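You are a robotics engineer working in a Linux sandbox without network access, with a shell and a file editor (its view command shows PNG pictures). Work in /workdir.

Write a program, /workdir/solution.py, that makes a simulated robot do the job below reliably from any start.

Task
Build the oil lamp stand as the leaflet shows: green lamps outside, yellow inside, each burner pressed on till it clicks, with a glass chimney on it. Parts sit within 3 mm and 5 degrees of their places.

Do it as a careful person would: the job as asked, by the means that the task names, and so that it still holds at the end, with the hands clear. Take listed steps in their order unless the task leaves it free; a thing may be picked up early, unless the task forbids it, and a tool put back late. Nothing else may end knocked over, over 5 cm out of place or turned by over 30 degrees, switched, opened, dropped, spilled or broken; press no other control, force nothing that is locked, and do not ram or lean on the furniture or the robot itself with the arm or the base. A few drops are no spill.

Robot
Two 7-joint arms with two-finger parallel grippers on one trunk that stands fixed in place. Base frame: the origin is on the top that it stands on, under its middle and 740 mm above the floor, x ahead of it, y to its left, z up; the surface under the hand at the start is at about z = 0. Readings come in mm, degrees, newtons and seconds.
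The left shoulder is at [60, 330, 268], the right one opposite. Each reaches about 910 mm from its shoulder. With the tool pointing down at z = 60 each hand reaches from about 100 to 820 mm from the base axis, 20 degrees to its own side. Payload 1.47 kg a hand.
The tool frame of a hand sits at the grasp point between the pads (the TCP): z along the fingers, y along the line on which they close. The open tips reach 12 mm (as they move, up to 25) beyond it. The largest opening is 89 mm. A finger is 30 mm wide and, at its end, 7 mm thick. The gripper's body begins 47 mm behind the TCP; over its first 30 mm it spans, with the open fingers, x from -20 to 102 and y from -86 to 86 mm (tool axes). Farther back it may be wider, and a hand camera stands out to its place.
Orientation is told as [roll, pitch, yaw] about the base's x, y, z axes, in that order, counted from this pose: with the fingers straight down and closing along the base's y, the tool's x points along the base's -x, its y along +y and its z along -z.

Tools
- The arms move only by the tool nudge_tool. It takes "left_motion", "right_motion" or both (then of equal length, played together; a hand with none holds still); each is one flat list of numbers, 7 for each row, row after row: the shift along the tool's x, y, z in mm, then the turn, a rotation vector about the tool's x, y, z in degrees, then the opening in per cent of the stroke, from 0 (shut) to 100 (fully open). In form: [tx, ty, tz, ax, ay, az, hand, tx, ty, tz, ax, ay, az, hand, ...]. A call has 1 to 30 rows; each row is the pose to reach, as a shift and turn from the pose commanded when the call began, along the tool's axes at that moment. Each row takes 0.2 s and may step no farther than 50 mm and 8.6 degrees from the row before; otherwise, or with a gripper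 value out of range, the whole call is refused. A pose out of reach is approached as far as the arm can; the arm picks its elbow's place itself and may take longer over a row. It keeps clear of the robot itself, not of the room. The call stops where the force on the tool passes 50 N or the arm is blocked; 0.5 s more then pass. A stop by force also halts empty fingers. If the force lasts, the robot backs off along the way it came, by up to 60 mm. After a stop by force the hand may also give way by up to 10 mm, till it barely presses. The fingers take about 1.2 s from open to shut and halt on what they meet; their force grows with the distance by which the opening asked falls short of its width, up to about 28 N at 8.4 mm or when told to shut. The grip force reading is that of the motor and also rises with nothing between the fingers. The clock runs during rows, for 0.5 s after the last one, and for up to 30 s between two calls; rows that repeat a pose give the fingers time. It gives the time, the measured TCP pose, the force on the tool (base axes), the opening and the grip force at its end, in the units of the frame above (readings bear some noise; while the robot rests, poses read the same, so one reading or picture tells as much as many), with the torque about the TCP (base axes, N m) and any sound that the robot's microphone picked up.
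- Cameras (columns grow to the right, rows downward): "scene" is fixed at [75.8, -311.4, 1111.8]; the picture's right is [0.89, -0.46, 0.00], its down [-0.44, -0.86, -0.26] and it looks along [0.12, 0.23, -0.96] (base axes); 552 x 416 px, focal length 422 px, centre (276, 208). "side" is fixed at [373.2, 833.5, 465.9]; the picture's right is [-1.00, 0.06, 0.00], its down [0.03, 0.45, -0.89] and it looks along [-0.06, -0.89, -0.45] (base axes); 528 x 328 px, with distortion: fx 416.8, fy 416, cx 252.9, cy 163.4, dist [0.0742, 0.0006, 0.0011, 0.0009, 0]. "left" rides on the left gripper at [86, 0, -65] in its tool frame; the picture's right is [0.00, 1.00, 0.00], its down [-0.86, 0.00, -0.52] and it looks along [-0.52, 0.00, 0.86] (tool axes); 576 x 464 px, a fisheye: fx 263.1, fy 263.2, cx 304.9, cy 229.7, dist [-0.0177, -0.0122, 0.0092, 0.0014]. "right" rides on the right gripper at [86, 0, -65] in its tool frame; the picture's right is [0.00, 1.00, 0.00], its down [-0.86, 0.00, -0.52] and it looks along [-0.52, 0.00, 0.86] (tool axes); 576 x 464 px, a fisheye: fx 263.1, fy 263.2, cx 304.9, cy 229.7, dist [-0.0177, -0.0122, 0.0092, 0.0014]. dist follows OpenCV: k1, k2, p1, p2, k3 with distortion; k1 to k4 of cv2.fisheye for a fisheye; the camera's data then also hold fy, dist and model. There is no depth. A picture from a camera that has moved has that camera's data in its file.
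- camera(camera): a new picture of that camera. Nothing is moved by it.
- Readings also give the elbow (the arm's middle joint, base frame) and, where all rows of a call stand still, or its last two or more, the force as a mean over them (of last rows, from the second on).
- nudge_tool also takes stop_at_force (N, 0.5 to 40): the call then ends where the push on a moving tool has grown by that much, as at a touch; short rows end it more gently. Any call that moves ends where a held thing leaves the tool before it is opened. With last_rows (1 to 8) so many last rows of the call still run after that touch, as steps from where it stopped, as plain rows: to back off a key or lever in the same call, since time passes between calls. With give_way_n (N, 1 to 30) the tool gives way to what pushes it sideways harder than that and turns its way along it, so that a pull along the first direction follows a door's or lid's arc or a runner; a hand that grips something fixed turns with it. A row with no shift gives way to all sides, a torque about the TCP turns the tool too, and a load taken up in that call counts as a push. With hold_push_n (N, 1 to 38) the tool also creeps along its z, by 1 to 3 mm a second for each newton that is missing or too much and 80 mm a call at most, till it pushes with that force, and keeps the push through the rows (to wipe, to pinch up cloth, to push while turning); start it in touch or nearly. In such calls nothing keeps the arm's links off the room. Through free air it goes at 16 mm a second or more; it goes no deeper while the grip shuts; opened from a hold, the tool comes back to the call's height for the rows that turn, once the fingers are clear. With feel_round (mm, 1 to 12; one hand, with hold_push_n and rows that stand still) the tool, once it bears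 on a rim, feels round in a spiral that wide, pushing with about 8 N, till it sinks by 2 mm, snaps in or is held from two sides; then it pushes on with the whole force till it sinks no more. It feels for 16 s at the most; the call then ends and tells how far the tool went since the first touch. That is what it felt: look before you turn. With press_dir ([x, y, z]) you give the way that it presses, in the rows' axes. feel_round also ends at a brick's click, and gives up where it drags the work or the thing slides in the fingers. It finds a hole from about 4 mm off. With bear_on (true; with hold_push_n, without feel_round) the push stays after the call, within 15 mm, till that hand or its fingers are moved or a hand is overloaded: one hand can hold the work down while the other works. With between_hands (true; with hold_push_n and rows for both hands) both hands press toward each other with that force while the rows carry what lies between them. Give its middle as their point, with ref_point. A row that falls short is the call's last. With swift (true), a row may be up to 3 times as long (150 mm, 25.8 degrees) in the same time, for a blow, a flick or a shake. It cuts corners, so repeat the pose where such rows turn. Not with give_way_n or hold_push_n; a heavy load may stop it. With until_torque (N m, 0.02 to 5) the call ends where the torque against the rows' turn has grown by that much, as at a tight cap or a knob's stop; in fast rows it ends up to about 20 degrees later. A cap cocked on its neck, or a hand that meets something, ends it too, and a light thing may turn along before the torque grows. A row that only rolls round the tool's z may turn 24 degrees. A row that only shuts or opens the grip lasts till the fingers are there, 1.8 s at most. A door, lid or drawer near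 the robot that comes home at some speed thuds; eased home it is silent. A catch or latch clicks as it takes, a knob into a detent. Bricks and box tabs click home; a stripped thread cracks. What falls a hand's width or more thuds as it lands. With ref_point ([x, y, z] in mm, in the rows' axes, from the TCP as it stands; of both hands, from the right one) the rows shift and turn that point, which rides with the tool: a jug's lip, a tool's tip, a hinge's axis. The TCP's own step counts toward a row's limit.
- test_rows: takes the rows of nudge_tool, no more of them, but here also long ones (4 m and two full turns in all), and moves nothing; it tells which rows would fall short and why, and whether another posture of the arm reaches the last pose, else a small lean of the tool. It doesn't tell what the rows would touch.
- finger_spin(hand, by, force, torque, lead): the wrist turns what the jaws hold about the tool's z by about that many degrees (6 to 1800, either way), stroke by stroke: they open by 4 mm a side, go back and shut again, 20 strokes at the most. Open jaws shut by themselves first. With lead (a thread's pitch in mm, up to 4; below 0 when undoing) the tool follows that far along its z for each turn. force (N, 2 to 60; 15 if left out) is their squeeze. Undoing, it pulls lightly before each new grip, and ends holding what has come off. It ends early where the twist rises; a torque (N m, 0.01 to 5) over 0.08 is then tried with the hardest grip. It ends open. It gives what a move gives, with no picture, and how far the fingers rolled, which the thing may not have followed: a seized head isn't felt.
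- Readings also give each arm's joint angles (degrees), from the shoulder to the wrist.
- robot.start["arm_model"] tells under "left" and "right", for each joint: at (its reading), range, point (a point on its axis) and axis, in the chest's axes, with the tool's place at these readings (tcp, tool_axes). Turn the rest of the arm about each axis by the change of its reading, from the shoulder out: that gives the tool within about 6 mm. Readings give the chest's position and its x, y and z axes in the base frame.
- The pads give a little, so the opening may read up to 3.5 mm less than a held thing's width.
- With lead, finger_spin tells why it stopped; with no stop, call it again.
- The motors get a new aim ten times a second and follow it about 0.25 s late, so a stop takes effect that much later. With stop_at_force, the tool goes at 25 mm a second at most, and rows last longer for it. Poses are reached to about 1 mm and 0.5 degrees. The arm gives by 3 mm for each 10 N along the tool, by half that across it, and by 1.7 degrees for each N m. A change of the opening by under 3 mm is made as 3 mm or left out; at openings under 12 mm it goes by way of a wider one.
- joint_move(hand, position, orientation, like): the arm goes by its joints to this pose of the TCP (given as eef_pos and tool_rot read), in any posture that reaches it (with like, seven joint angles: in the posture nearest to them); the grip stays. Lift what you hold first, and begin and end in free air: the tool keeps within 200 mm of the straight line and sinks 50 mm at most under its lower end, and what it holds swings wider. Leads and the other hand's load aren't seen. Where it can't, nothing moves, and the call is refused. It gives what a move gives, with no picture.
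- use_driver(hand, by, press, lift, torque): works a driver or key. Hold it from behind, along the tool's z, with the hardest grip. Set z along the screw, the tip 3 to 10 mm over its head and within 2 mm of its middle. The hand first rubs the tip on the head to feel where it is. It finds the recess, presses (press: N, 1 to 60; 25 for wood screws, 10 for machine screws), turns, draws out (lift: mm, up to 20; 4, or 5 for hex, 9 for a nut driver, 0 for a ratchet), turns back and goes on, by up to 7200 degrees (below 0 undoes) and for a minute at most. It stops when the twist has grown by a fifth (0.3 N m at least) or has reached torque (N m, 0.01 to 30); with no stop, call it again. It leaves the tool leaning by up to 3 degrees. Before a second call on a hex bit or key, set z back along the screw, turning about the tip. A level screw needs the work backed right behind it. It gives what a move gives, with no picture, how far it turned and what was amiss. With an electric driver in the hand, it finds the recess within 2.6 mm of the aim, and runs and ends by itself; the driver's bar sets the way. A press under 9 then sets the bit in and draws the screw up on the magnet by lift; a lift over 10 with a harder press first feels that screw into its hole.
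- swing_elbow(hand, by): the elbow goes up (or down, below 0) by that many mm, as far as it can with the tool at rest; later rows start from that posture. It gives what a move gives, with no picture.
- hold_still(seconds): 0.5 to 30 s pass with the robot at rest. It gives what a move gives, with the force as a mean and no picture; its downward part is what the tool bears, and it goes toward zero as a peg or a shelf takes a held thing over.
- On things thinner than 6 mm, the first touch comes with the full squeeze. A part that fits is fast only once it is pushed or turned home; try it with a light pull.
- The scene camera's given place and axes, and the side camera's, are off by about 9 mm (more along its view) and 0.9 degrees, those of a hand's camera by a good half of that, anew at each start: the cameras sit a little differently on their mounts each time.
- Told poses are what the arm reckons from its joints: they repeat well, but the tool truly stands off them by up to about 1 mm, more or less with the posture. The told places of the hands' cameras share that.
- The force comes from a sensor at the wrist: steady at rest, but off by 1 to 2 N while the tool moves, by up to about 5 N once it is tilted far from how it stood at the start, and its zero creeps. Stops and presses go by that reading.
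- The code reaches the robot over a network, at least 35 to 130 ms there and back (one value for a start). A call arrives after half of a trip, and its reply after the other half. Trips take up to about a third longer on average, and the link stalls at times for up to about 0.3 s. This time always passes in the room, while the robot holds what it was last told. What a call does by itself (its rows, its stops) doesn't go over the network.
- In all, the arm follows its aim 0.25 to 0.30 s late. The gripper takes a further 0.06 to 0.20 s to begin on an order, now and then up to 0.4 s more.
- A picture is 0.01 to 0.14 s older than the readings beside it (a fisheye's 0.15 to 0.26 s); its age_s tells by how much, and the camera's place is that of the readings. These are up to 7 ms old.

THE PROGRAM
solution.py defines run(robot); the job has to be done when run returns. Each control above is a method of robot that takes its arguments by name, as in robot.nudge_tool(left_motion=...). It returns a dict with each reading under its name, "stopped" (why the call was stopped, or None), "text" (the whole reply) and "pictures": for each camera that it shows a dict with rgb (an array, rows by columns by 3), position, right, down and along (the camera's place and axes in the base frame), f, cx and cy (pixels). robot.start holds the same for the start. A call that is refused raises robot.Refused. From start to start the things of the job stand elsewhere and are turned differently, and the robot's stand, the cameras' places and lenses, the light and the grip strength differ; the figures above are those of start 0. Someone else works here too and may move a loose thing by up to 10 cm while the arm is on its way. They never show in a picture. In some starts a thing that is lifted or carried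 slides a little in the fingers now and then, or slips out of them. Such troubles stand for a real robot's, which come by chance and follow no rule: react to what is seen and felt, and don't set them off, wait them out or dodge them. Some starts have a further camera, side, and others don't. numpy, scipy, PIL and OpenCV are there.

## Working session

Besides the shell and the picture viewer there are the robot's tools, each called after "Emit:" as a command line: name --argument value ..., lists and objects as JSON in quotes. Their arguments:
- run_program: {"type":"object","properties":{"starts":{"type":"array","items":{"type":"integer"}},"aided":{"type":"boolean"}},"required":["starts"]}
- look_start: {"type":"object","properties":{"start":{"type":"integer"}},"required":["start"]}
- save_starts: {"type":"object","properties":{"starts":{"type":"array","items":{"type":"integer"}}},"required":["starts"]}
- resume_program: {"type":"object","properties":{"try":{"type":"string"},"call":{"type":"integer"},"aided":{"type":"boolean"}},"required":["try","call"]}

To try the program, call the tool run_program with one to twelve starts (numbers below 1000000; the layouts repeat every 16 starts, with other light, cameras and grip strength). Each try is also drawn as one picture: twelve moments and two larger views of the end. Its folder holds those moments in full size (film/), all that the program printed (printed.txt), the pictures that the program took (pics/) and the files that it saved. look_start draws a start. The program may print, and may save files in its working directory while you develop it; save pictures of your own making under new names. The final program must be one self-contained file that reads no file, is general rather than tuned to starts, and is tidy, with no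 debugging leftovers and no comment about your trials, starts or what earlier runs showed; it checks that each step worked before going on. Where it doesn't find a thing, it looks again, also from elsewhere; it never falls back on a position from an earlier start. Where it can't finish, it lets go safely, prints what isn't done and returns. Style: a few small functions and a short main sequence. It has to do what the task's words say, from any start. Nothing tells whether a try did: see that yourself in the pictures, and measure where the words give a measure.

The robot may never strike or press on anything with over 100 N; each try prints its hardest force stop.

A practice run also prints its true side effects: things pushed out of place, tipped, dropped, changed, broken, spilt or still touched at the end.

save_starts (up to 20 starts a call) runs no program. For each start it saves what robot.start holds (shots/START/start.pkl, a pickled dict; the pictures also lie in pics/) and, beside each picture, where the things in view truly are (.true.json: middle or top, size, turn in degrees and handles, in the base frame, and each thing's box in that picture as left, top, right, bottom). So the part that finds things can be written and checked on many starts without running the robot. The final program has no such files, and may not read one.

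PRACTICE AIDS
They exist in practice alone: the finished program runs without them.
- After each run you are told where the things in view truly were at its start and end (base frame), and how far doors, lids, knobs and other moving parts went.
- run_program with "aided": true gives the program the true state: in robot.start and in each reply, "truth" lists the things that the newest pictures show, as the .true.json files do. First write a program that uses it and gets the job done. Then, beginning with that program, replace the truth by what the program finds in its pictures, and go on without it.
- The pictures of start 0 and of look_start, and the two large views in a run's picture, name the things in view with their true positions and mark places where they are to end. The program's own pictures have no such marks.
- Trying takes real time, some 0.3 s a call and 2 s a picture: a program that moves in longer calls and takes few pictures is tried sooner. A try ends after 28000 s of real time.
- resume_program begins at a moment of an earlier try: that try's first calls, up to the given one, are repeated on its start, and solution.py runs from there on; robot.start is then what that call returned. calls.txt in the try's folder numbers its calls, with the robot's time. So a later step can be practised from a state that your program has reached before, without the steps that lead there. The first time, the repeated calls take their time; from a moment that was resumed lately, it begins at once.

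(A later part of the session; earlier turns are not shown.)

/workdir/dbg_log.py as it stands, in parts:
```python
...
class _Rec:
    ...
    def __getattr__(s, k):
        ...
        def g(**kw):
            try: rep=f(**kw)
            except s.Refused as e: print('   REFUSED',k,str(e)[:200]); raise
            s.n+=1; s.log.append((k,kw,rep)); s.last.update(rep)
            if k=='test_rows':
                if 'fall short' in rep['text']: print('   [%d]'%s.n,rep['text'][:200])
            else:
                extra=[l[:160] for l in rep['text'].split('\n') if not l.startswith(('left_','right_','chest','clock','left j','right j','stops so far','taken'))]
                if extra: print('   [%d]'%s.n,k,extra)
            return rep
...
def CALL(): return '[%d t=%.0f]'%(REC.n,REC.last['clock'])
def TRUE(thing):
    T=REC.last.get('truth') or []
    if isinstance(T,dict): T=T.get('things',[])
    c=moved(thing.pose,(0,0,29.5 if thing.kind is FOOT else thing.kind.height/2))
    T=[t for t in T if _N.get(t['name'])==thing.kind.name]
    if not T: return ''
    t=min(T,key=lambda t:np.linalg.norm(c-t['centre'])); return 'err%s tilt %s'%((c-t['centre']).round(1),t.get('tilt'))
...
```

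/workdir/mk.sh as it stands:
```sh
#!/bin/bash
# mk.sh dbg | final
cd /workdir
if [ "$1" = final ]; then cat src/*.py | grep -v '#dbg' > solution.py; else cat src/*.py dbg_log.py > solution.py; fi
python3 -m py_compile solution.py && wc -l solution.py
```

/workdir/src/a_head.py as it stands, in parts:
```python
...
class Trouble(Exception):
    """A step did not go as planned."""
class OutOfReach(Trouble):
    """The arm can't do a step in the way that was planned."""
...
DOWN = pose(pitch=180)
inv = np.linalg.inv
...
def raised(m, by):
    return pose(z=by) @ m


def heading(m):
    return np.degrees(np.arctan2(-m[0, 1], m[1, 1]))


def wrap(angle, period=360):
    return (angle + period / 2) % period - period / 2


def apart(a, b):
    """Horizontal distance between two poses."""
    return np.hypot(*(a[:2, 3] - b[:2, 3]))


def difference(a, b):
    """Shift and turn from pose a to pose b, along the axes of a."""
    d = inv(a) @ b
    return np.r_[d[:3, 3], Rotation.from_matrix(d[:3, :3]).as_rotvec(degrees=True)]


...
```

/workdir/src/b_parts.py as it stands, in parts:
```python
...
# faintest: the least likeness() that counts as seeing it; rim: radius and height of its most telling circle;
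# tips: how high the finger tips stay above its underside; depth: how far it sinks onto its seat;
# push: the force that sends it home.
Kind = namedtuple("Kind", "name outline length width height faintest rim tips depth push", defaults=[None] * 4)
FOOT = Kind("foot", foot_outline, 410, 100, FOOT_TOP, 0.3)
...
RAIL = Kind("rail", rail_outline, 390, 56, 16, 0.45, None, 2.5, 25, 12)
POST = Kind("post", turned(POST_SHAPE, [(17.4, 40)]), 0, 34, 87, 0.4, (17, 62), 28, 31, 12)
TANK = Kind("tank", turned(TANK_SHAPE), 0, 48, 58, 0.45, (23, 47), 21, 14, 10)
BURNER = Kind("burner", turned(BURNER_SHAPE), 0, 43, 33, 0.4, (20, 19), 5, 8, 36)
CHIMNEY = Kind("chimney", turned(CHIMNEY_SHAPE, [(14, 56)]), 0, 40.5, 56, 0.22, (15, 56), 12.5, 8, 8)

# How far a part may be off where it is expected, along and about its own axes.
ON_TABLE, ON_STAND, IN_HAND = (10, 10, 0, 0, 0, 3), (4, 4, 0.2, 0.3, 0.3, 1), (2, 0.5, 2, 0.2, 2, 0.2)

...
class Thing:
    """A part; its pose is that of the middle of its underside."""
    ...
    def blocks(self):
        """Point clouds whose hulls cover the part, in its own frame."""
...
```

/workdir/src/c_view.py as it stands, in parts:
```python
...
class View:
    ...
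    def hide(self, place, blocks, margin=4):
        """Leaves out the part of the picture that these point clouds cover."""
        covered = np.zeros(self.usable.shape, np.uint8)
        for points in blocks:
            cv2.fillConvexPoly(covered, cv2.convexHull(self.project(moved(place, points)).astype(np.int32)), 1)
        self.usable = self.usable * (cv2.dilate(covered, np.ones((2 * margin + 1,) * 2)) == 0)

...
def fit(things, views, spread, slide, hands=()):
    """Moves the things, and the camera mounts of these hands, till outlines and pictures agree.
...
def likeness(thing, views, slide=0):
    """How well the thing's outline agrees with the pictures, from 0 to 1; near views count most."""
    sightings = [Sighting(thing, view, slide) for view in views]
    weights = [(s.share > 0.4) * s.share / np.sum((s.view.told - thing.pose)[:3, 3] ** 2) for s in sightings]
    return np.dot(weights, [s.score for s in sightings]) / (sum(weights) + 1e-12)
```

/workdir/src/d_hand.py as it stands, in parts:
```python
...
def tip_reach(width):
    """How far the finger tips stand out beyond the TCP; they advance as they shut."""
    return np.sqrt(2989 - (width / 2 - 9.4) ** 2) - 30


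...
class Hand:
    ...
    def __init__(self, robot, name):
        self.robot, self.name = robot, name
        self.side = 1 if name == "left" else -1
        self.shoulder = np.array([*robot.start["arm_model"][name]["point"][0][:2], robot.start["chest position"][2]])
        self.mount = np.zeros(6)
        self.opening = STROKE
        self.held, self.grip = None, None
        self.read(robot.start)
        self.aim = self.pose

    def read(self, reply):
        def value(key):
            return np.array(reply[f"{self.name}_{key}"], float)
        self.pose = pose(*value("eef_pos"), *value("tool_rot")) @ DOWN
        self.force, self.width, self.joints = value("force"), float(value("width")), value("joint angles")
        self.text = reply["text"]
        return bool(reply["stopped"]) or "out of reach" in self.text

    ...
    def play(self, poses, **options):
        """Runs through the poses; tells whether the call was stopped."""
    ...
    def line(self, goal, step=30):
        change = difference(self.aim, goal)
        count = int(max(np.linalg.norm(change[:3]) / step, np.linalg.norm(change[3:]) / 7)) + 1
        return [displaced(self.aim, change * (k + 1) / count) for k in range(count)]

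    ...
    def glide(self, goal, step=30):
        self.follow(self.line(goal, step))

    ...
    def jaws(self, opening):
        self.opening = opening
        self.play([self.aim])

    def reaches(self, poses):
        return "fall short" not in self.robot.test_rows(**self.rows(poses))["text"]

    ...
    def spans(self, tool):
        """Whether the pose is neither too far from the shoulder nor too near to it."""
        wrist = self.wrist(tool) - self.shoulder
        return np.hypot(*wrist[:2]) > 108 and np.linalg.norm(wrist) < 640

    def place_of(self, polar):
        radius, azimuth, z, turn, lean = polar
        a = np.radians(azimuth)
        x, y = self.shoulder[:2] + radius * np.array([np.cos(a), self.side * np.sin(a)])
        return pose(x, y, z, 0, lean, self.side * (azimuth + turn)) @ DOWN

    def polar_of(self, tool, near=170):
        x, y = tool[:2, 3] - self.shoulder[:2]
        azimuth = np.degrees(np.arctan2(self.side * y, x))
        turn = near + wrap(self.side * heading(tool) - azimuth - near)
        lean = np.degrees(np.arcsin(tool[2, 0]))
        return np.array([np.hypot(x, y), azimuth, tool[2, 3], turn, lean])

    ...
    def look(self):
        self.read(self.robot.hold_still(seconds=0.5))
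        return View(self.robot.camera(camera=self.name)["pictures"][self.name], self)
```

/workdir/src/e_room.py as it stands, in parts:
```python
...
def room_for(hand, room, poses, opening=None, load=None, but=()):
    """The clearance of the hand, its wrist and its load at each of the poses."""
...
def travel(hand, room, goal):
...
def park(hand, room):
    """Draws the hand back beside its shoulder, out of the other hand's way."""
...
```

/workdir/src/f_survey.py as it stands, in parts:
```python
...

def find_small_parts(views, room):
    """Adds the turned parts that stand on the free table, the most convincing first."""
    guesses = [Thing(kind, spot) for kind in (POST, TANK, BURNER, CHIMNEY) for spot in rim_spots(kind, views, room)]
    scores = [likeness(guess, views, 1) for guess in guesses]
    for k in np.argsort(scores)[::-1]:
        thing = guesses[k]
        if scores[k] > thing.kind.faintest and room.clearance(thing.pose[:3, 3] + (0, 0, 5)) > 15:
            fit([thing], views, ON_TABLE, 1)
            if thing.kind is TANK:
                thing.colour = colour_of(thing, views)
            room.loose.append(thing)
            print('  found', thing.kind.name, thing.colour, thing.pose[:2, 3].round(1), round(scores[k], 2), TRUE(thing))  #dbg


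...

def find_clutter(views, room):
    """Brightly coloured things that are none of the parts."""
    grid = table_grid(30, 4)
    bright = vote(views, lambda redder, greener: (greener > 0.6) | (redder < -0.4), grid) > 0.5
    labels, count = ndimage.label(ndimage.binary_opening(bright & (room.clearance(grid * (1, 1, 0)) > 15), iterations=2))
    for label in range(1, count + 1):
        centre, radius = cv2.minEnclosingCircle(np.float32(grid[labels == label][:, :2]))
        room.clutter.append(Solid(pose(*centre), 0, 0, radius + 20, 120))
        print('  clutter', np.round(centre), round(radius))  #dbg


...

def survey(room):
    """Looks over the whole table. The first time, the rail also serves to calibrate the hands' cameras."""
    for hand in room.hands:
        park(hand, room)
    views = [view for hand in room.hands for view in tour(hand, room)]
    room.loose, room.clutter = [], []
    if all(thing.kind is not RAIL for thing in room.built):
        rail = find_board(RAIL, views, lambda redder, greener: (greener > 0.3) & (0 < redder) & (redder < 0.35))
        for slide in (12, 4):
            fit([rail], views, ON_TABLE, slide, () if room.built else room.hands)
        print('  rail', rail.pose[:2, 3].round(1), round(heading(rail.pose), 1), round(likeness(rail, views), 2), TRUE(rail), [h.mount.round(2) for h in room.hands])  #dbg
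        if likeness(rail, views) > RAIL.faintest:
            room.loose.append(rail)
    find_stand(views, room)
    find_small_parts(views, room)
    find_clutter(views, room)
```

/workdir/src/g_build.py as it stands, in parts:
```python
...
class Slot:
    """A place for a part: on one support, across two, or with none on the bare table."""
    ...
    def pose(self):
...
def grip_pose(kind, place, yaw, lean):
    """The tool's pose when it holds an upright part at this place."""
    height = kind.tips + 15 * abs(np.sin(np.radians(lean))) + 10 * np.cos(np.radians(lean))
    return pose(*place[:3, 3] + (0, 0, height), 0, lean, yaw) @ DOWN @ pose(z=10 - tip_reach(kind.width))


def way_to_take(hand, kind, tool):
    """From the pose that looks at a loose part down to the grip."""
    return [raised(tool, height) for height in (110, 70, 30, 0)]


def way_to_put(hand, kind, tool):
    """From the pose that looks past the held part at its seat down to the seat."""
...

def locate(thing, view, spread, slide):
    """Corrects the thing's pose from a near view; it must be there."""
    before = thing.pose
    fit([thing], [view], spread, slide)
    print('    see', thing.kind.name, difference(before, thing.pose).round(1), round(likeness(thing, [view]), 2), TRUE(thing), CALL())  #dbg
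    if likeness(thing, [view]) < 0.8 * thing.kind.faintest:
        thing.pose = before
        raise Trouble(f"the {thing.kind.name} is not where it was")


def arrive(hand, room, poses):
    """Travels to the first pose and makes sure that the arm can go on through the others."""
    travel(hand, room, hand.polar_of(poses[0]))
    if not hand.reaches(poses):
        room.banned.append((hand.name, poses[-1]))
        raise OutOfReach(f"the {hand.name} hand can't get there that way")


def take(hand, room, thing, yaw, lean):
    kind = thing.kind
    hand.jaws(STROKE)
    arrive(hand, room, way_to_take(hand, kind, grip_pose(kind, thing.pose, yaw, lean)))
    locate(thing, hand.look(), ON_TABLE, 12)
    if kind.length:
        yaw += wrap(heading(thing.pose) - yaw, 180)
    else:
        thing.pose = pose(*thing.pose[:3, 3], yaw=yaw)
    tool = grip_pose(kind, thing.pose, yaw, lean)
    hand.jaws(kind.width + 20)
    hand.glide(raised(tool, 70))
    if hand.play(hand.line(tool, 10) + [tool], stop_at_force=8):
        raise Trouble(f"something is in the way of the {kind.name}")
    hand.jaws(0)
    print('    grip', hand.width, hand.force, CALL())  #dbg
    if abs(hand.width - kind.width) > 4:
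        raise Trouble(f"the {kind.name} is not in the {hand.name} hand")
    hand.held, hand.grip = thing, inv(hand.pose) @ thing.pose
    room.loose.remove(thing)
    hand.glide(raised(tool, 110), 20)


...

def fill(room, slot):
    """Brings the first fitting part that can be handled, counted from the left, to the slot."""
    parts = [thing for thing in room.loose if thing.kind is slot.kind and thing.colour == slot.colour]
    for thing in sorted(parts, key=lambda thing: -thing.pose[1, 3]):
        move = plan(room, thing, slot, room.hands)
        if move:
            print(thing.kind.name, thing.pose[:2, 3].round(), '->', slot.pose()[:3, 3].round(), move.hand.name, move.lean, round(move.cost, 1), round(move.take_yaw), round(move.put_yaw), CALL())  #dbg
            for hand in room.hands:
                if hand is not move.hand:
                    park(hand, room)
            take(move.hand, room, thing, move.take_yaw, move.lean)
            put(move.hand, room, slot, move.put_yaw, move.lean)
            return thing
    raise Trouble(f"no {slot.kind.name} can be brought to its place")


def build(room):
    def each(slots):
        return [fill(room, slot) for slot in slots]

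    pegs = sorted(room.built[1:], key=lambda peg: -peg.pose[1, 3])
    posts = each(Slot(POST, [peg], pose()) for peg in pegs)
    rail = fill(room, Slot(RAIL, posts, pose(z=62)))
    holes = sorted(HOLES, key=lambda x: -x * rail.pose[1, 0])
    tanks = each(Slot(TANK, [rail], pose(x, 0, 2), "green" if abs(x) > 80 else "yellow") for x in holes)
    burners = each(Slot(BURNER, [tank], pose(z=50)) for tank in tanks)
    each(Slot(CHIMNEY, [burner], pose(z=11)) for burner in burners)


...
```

```bash
cd /workdir && python3 - <<'E'
p='src/g_build.py'; s=open(p).read()
i=s.index('def locate('); j=s.index('def fill(')
s=s[:i]+'''def locate(thing, view, spread, slide):
    """Where a near view shows the thing; it must be about where it is expected."""
    seen = Thing(thing.kind, thing.pose)
    fit([seen], [view], spread, slide)
    print('    see', thing.kind.name, difference(thing.pose, seen.pose).round(1), round(likeness(seen, [view]), 2), TRUE(seen), CALL())  #dbg
    if likeness(seen, [view]) < 0.8 * thing.kind.faintest:
        raise Trouble(f"the {thing.kind.name} is not where it was")
    return seen.pose


def arrive(hand, room, poses):
    """Travels to the first pose and makes sure that the arm can go on through the others."""
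    travel(hand, room, hand.polar_of(poses[0]))
    if not hand.reaches(poses):
        room.banned.append((hand.name, poses[-1]))
        raise OutOfReach(f"the {hand.name} hand can't get there that way")


def seen_in_hand(hand, view, slide):
    """The held part's pose in the tool frame, as a picture shows it."""
    return inv(view.tool) @ locate(Thing(hand.held.kind, view.tool @ hand.grip), view, IN_HAND, slide)


def take(hand, room, thing, yaw, lean):
    kind = thing.kind
    hand.opening = kind.width + 20
    arrive(hand, room, way_to_take(hand, kind, grip_pose(kind, thing.pose, yaw, lean)))
    hand.jaws(kind.width + 20)
    thing.pose = locate(thing, hand.look(), ON_TABLE, 12)
    if kind.length:
        yaw += wrap(heading(thing.pose) - yaw, 180)
    tool = grip_pose(kind, thing.pose, yaw, lean)
    hand.glide(raised(tool, 70))
    if hand.play(hand.line(tool, 10) + [tool], stop_at_force=8):
        raise Trouble(f"something is in the way of the {kind.name}")
    hand.jaws(0)
    print('    grip', hand.width, hand.force, CALL())  #dbg
    if abs(hand.width - kind.width) > 4:
        raise Trouble(f"the {kind.name} is not in the {hand.name} hand")
    room.loose.remove(thing)
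    hand.held, hand.grip = thing, inv(hand.pose) @ pose(*thing.pose[:3, 3], yaw=heading(hand.pose))
    hand.grip[1, 3] = 0
    hand.first_seen = seen_in_hand(hand, hand.look(), 3)
    hand.glide(raised(tool, 110), 20)


def aim_at(hand, room, slot, yaw):
    """One look tells whether the part has slid in the fingers and where its seat is; gives the tool's pose there."""
    thing, view = hand.held, hand.look()
    now_seen = seen_in_hand(hand, view, 8)
    print('    slid', difference(hand.first_seen, now_seen).round(1))  #dbg
    if np.linalg.norm(difference(hand.first_seen, now_seen) * (1, 1, 1, 0.4, 0.4, 0.4)) > 1.2:
        hand.grip, hand.first_seen = now_seen @ inv(hand.first_seen) @ hand.grip, now_seen
    view.hide(view.tool @ hand.grip, thing.blocks(), 6)
    for support in slot.supports:
        support.pose = locate(support, view, ON_STAND, 8)
    place = slot.pose()
    if thing.kind.length:
        yaw += wrap(heading(place) - yaw, 180)
    return pose(*place[:3, 3], yaw=yaw) @ inv(hand.grip)


def push(hand, force, rows, **how):
    """Pushes straight down; unless told otherwise the hand gives way sideways, so the stand is not shoved."""
    hand.play([hand.aim] * rows, hold_push_n=force, press_dir=(-hand.aim[2, :3]).tolist(), **how or {"give_way_n": 1})


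def lower(hand, kind, tool):
    """Lowers the part till it bears; gives how far it has stayed above its seat."""
    def gap():
        return hand.pose[2, 3] - tool[2, 3]

    hand.glide(raised(tool, kind.depth + 6), 15)
    hand.play(hand.line(raised(tool, -4), 3), stop_at_force=3)
    print('    touch', difference(tool, hand.pose).round(1), hand.force, CALL())  #dbg
    if gap() > 1.5:
        push(hand, 7, 6 + int(gap() / 2))
        print('    push', difference(tool, hand.pose).round(1), hand.force, CALL())  #dbg
    if gap() > 3:
        push(hand, 8, 5, feel_round=4)
        print('    felt', difference(tool, hand.pose).round(1), hand.force, CALL())  #dbg
    return gap()


def let_go(hand, rise):
    hand.jaws(hand.held.kind.width + 10)
    hand.held = None
    hand.glide(raised(hand.aim, rise), 20)


def click(hand, burner):
    """Presses on the burner's rim with both finger tips, harder and harder, till it clicks."""
    rim = pose(*burner.pose[:3, 3] + (0, 0, BURNER.rim[1]), yaw=heading(hand.aim)) @ DOWN @ pose(z=-tip_reach(33))
    hand.glide(raised(rim, 20))
    hand.jaws(33)
    hand.glide(raised(rim, 3), 10)
    for force in (10, 20, 29, 38, 38):
        push(hand, force, 7)
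        print('    press', force, difference(rim, hand.pose).round(1), hand.force, CALL())  #dbg
        clicked = "snap" in hand.text or "click" in hand.text
        if clicked:
            break
    hand.opening = BURNER.width + 10
    hand.play(hand.line(raised(hand.aim, 60), 10))
    return clicked


def put(hand, room, slot, yaw, lean):
    thing, kind = hand.held, hand.held.kind
    arrive(hand, room, way_to_put(hand, kind, grip_pose(kind, slot.pose(), yaw, lean)))
    tool = aim_at(hand, room, slot, yaw)
    hand.glide(raised(tool, hand.aim[2, 3] - tool[2, 3]))
    if lower(hand, kind, tool) > 3:
        raise Trouble(f"the {kind.name} doesn't go onto its seat")
    thing.pose = pose(*(hand.pose @ hand.grip)[:2, 3], slot.pose()[2, 3], yaw=heading(tool))
    let_go(hand, 35 if kind is BURNER else kind.height + 45)
    (room.built if slot.supports else room.loose).append(thing)
    if kind is BURNER and not click(hand, thing):
        raise Trouble("the burner doesn't click")
    locate(thing, hand.look(), (2, 2, 2, 2, 2, 0.5), 5)


'''+s[j:]
s=s.replace("Slot(BURNER, [tank], pose(z=50))","Slot(BURNER, [tank], pose(z=51.5))")
s=s.replace("    survey(room)\n    build(room)","    survey(room)\n    build(room)")
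open(p,'w').write(s)
p='src/b_parts.py'; s=open(p).read()
s=s.replace("ON_TABLE, ON_STAND, IN_HAND = (10, 10, 0, 0, 0, 3), (4, 4, 0.2, 0.3, 0.3, 1), (2, 0.5, 2, 0.2, 2, 0.2)","ON_TABLE, ON_STAND, IN_HAND = (10, 10, 0, 0, 0, 3), (4, 4, 0, 0, 0, 1), (2, 1, 2, 0, 2, 0.2)")
s=s.replace(" rim tips depth push\", defaults=[None] * 4)"," rim tips depth\", defaults=[None] * 3)").replace("depth: how far it sinks onto its seat;\n# push: the force that sends it home.","depth: how far it sinks onto its seat.")
for a,b in (("25, 12)","25)"),("28, 31, 12)","28, 31)"),("21, 14, 10)","21, 14)"),("5, 8, 36)","5, 7)"),("12.5, 8, 8)","12.5, 8)")): assert a in s; s=s.replace(a,b)
open(p,'w').write(s)
p='src/d_hand.py'; s=open(p).read()
s=s.replace("self.held, self.grip = None, None","self.held, self.grip, self.first_seen = None, None, None")
open(p,'w').write(s)
p='src/f_survey.py'; s=open(p).read()
s=s.replace('''def survey(room):''','''def calibrate(hand, room, views):
    """Refines the camera's mount with low views round a part, as near as those in which it will work."""
    things = [thing for thing in room.loose if thing.kind is not CHIMNEY]
    best = pose(*hand.shoulder) @ pose(350, -100 * hand.side)
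    views = [view for view in views if view.hand is hand]
    for thing in sorted(things, key=lambda thing: apart(thing.pose, best)):
        radius, azimuth = hand.polar_of(thing.pose)[:2]
        spots = [(radius, azimuth, 135, turn, 0) for turn in (30, 120, 210, 300)]
        poses = [hand.place_of(spot) for spot in spots]
        if radius > 230 and hand.spans(poses[0]) and room_for(hand, room, poses).min() > 25:
            for spot in spots:
                travel(hand, room, spot)
                views.append(hand.look())
            break
    fit(things, views, ON_TABLE, 2, [hand])
    print('  mount', hand.mount.round(2), CALL())  #dbg
    park(hand, room)


def survey(room):''')
s=s.replace('''    find_clutter(views, room)

''','''    find_clutter(views, room)
    return views

''') if False else s
s=s.replace('''    find_small_parts(views, room)
    find_clutter(views, room)
''','''    find_small_parts(views, room)
    find_clutter(views, room)
    return views
''')
s=s.replace("            print('  found', thing.kind.name, thing.colour, thing.pose[:2, 3].round(1), round(scores[k], 2), TRUE(thing))  #dbg","            print(thing.kind.name[:2] + (thing.colour or ' ')[0], *thing.pose[:2, 3].round().astype(int), '%.2f' % scores[k], end=', ')  #dbg")
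open(p,'w').write(s)
p='src/g_build.py'; s=open(p).read()
s=s.replace("    survey(room)\n    build(room)","    views = survey(room)\n    for hand in hands:\n        calibrate(hand, room, views)\n    build(room)")
open(p,'w').write(s)
p='dbg_log.py'; s=open(p).read()
s=s.replace("'stops so far','taken'))]","'stops so far','taken')) and 'as much as was asked' not in l]")
open(p,'w').write(s)
E
cat > pr.sh <<'E'
#!/bin/bash
# pr.sh N : terse print of the last N runs
cd /workdir
for d in $(ls -d runs/* | tail -${1:-1}); do echo "== $d"; grep -v '^ *$' $d/printed.txt | sed -E 's/-0\. /0 /g; s/-0\.\]/0]/g; s/\. / /g; s/\.\]/]/g; s/ +/ /g; s/\[ /[/g; s/ \]/]/g; s/ tilt 0//; s/ t=[0-9]+//' | cut -c1-${2:-330}; done
E
chmod +x pr.sh; ./mk.sh dbg
```

```text
1001 solution.py
```

Emit:
run_program --starts '[7]' --aided true

```text
start 7: the program ran to its end; ended at 304 s after 221 calls; force stops 0; side effects: none; picture: runs/017_start7/film.png
truly, at the start (base frame, mm): stand foot middle [368.0, -123.0, 30.0], turned -92.0 degrees; bamboo post middle [407.0, 264.0, 44.0], turned 65.0 degrees; bamboo post middle [486.0, -169.0, 44.0], turned -140.0 degrees; bamboo rail middle [202.0, -104.0, 8.0], turned 76.0 degrees; lamp tank middle [285.0, -443.0, 29.0], turned 69.0 degrees; lamp chimney middle [226.0, -369.0, 28.0], turned 84.0 degrees; lamp tank middle [231.0, 335.0, 29.0], turned 137.0 degrees; lamp chimney middle [326.0, 212.0, 28.0], turned 43.0 degrees; lamp tank middle [622.0, -431.0, 29.0], turned -56.0 degrees; lamp chimney middle [494.0, 143.0, 28.0], turned 155.0 degrees; lamp tank middle [497.0, 299.0, 29.0], turned 59.0 degrees; lamp chimney middle [294.0, -531.0, 28.0], turned -10.0 degrees; wick burner middle [88.0, 123.0, 17.0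], turned 179.0 degrees; wick burner middle [479.0, -639.0, 17.0], turned 1.0 degrees; wick burner middle [184.0, 165.0, 17.0], turned -166.0 degrees; wick burner middle [490.0, -446.0, 17.0], turned 164.0 degrees
truly, at the end (base frame, mm): stand foot middle [368.0, -123.0, 30.0], turned -92.0 degrees; bamboo post middle [372.0, 49.0, 72.0], turned 81.0 degrees; bamboo post middle [363.0, -295.0, 72.0], turned -154.0 degrees; bamboo rail middle [367.0, -123.0, 98.0], turned 88.0 degrees; lamp tank middle [285.0, -443.0, 29.0], turned 69.0 degrees; lamp chimney middle [226.0, -369.0, 28.0], turned 84.0 degrees; lamp tank middle [231.0, 335.0, 29.0], turned 137.0 degrees; lamp chimney middle [326.0, 212.0, 28.0], turned 43.0 degrees; lamp tank middle [622.0, -431.0, 29.0], turned -56.0 degrees; lamp chimney middle [494.0, 143.0, 28.0], turned 155.0 degrees; lamp tank middle [370.0, -6.0, 121.0], turned 43.0 degrees; lamp chimney middle [294.0, -531.0, 28.0], turned -10.0 degrees; wick burner middle [88.0, 123.0, 17.0], turned 179.0 degrees; wick burner middle [479.0, -639.0, 17.0], turned 1.0 degrees; wick burner middle [184.0, 165.0, 17.0], turned -166.0 degrees; wick burner middle [490.0, -446.0, 17.0], turned 164.0 degrees
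y", line 830, in take
    arrive(hand, room, way_to_take(hand, kind, grip_pose(kind, thing.pose, yaw, lean)))
    ~~~~~~^^^^^^^^^^^^^^^^^^^^^^^^^^^^^^^^^^^^^^^^^^^^^^^^^^^^^^^^^^^^^^^^^^^^^^^^^^^^^
  File "solution.py", line 816, in arrive
    travel(hand, room, hand.polar_of(poses[0]))
    ~~~~~~^^^^^^^^^^^^^^^^^^^^^^^^^^^^^^^^^^^^^
  File "solution.py", line 524, in travel
    start, up, over, goal = route(hand, room, np.array(goal, float))
                            ~~~~~^^^^^^^^^^^^^^^^^^^^^^^^^^^^^^^^^^^
  File "solution.py", line 519, in route
    raise Trouble(f"no clear way for the {hand.name} hand")
<run_path>.Trouble: no clear way for the right hand
```

```bash
cd /workdir; ./pr.sh
```

```text
== runs/017_start7
 rail [201.7 -104.7] 75.9 0.96 err[-0.3 -0.7 0] [array([0.76, 3.01, 11.33, 0.13, 0.09, 0.52]), array([-1.48, 0.86, 2.43, 0.25, 0.45, 0.16])]
 foot [366.8 -124] 88.4 0.74 err[-1.2 -1 -0.5]
tay 620 -431 0.80, tay 231 334 0.76, tag 496 298 0.74, tag 284 -442 0.73, bu 478 -638 0.73, bu 488 -446 0.69, bu 184 165 0.66, po 406 264 0.65, po 485 -169 0.64, bu 88 122 0.59, ch 294 -531 0.50, ch 493 142 0.45, ch 326 211 0.42, ch 226 -369 0.38, mount [-0.18 2.88 10.96 0.09 0.21 0.54] [92]
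 mount [-1.67 0.61 2.27 0.19 0.45 0.13] [109]
post [406 263] -> [372 48 28] left 0 5.8 60 75 [112]
 see post [1.3 0.3 0 0 0 0] 0.75 err[0 -0.4 -0.5] [119]
 grip 34.3 [0 -0.2 0.4] [122]
 see post [-0.1 0.2 0.2 0 0 0] 0.68 err[-0.2 -0.3 -0.3] [124]
 see post [0 0.2 0.1 0 0 0] 0.67 err[-0.3 0 0.2] [130]
 slid [0.1 0 -0.1 0 0 0]
 see peg [0.4 -0.7 0 0 0 0] 0.92 [130]
 touch [0 0.4 -0.2 -0.1 -0.1 0.2] [-0.4 -0.2 0.6] [133]
 see post [-0.1 0.1 -0.4 0 -0.1 0] 0.74 err[-0.2 -0.7 -0.9] [137]
post [485 -169] -> [362 -296 28] right 0 5.7 270 255 [137]
 see post [0.1 -0.1 0 0 0 0] 0.73 err[-0.7 -0.1 -0.5] [147]
 grip 34.1 [-0.3 0 0.4] [150]
 see post [-0.1 0.2 -0.2 0 0.3 0] 0.62 err[0.3 -0.3 -0.7] [152]
 see post [0 0.1 -0.3 0 0.3 0] 0.69 err[-0.4 -0.2 -0.4] [158]
 slid [0.1 -0.1 -0.1 0 -0.1 0]
 see peg [0.6 -0.6 0 0 0 0] 0.92 [158]
 touch [0.1 0.1 0.1 -0.2 0 -0.1] [-0.5 -0.1 0.8] [161]
 see post [0.4 -0.4 -0.7 0 -0.1 0] 0.73 err[-0.6 -0.5 -1.2] [165]
rail [201 -105] -> [367 -123 90] right 0 5.6 256 -92 [165]
 see rail [0.1 -0.5 0 0 0 0] 0.98 err[0 -0.6 0] [171]
 grip 55.9 [-1 -0.8 2.1] [174]
 see rail [0.2 0.2 -0.1 0 0 -0.1] 0.97 err[0.2 -1 -0.1] [176]
 see rail [0.4 0.2 -0.1 0 0 0] 0.89 err[-1 -0.2 0.2] [182]
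 slid [0.2 0 -0.1 0 0 0]
 see post [-0.2 0.8 0 0 0 0] 0.55 err[-1 -0.5 -0.5] [182]
 see post [-0.4 -0.2 0 0 0 0] 0.6 err[-0.3 0.1 -0.5] [182]
 touch [-0.2 0 0 -0.2 0 0.2] [-0.3 -0.2 -1.6] [185]
 see rail [-0.5 0.1 0 0.2 0.1 -0.3] 0.93 err[0 -0.9 0] [189]
tank [495 298] -> [370 -6 92] left 0 5.9 105 90 [189]
 see tank [1.7 1.3 0 0 0 0] 0.75 err[0.1 0.2 0] [199]
 grip 48.1 [-0.2 0.1 0.5] [202]
 see tank [-0.4 0.1 0.6 0 -0.3 0] 0.65 err[0.4 -0.3 0.6] [204]
 see tank [0.3 0.1 0.3 0 -0.7 0] 0.71 err[-0.4 0.1 0.3] [210]
 slid [0.7 0 -0.2 0 -0.4 0]
 see rail [-0.1 0.2 0 0 0 -0.3] 0.96 err[0.1 -1.3 0] [210]
 touch [0 0.5 -11.5 0.1 0 -0.1] [-0.2 -0.1 -0.4] [213]
 push [0.1 0.3 -0.3 -0.2 0 0.2] [-0.6 -0.2 6.6] [214]
 see tank [-0.3 -0.2 0.4 0 -0.2 0] 0.78 err[0.2 -0.9 0.4] [218]
tank [230 333] -> [368 -84 92] right 0 6.2 330 285 [218]
^^^^^^^^^^^^
 File "solution.py", line 830, in take
 arrive(hand, room, way_to_take(hand, kind, grip_pose(kind, thing.pose, yaw, lean)))
 ~~~~~~^^^^^^^^^^^^^^^^^^^^^^^^^^^^^^^^^^^^^^^^^^^^^^^^^^^^^^^^^^^^^^^^^^^^^^^^^^^^^
 File "solution.py", line 816, in arrive
 travel(hand, room, hand.polar_of(poses[0]))
 ~~~~~~^^^^^^^^^^^^^^^^^^^^^^^^^^^^^^^^^^^^^
 File "solution.py", line 524, in travel
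 start, up, over, goal = route(hand, room, np.array(goal, float))
 ~~~~~^^^^^^^^^^^^^^^^^^^^^^^^^^^^^^^^^^^
 File "solution.py", line 519, in route
 raise Trouble(f"no clear way for the {hand.name} hand")
<run_path>.Trouble: no clear way for the right hand
```

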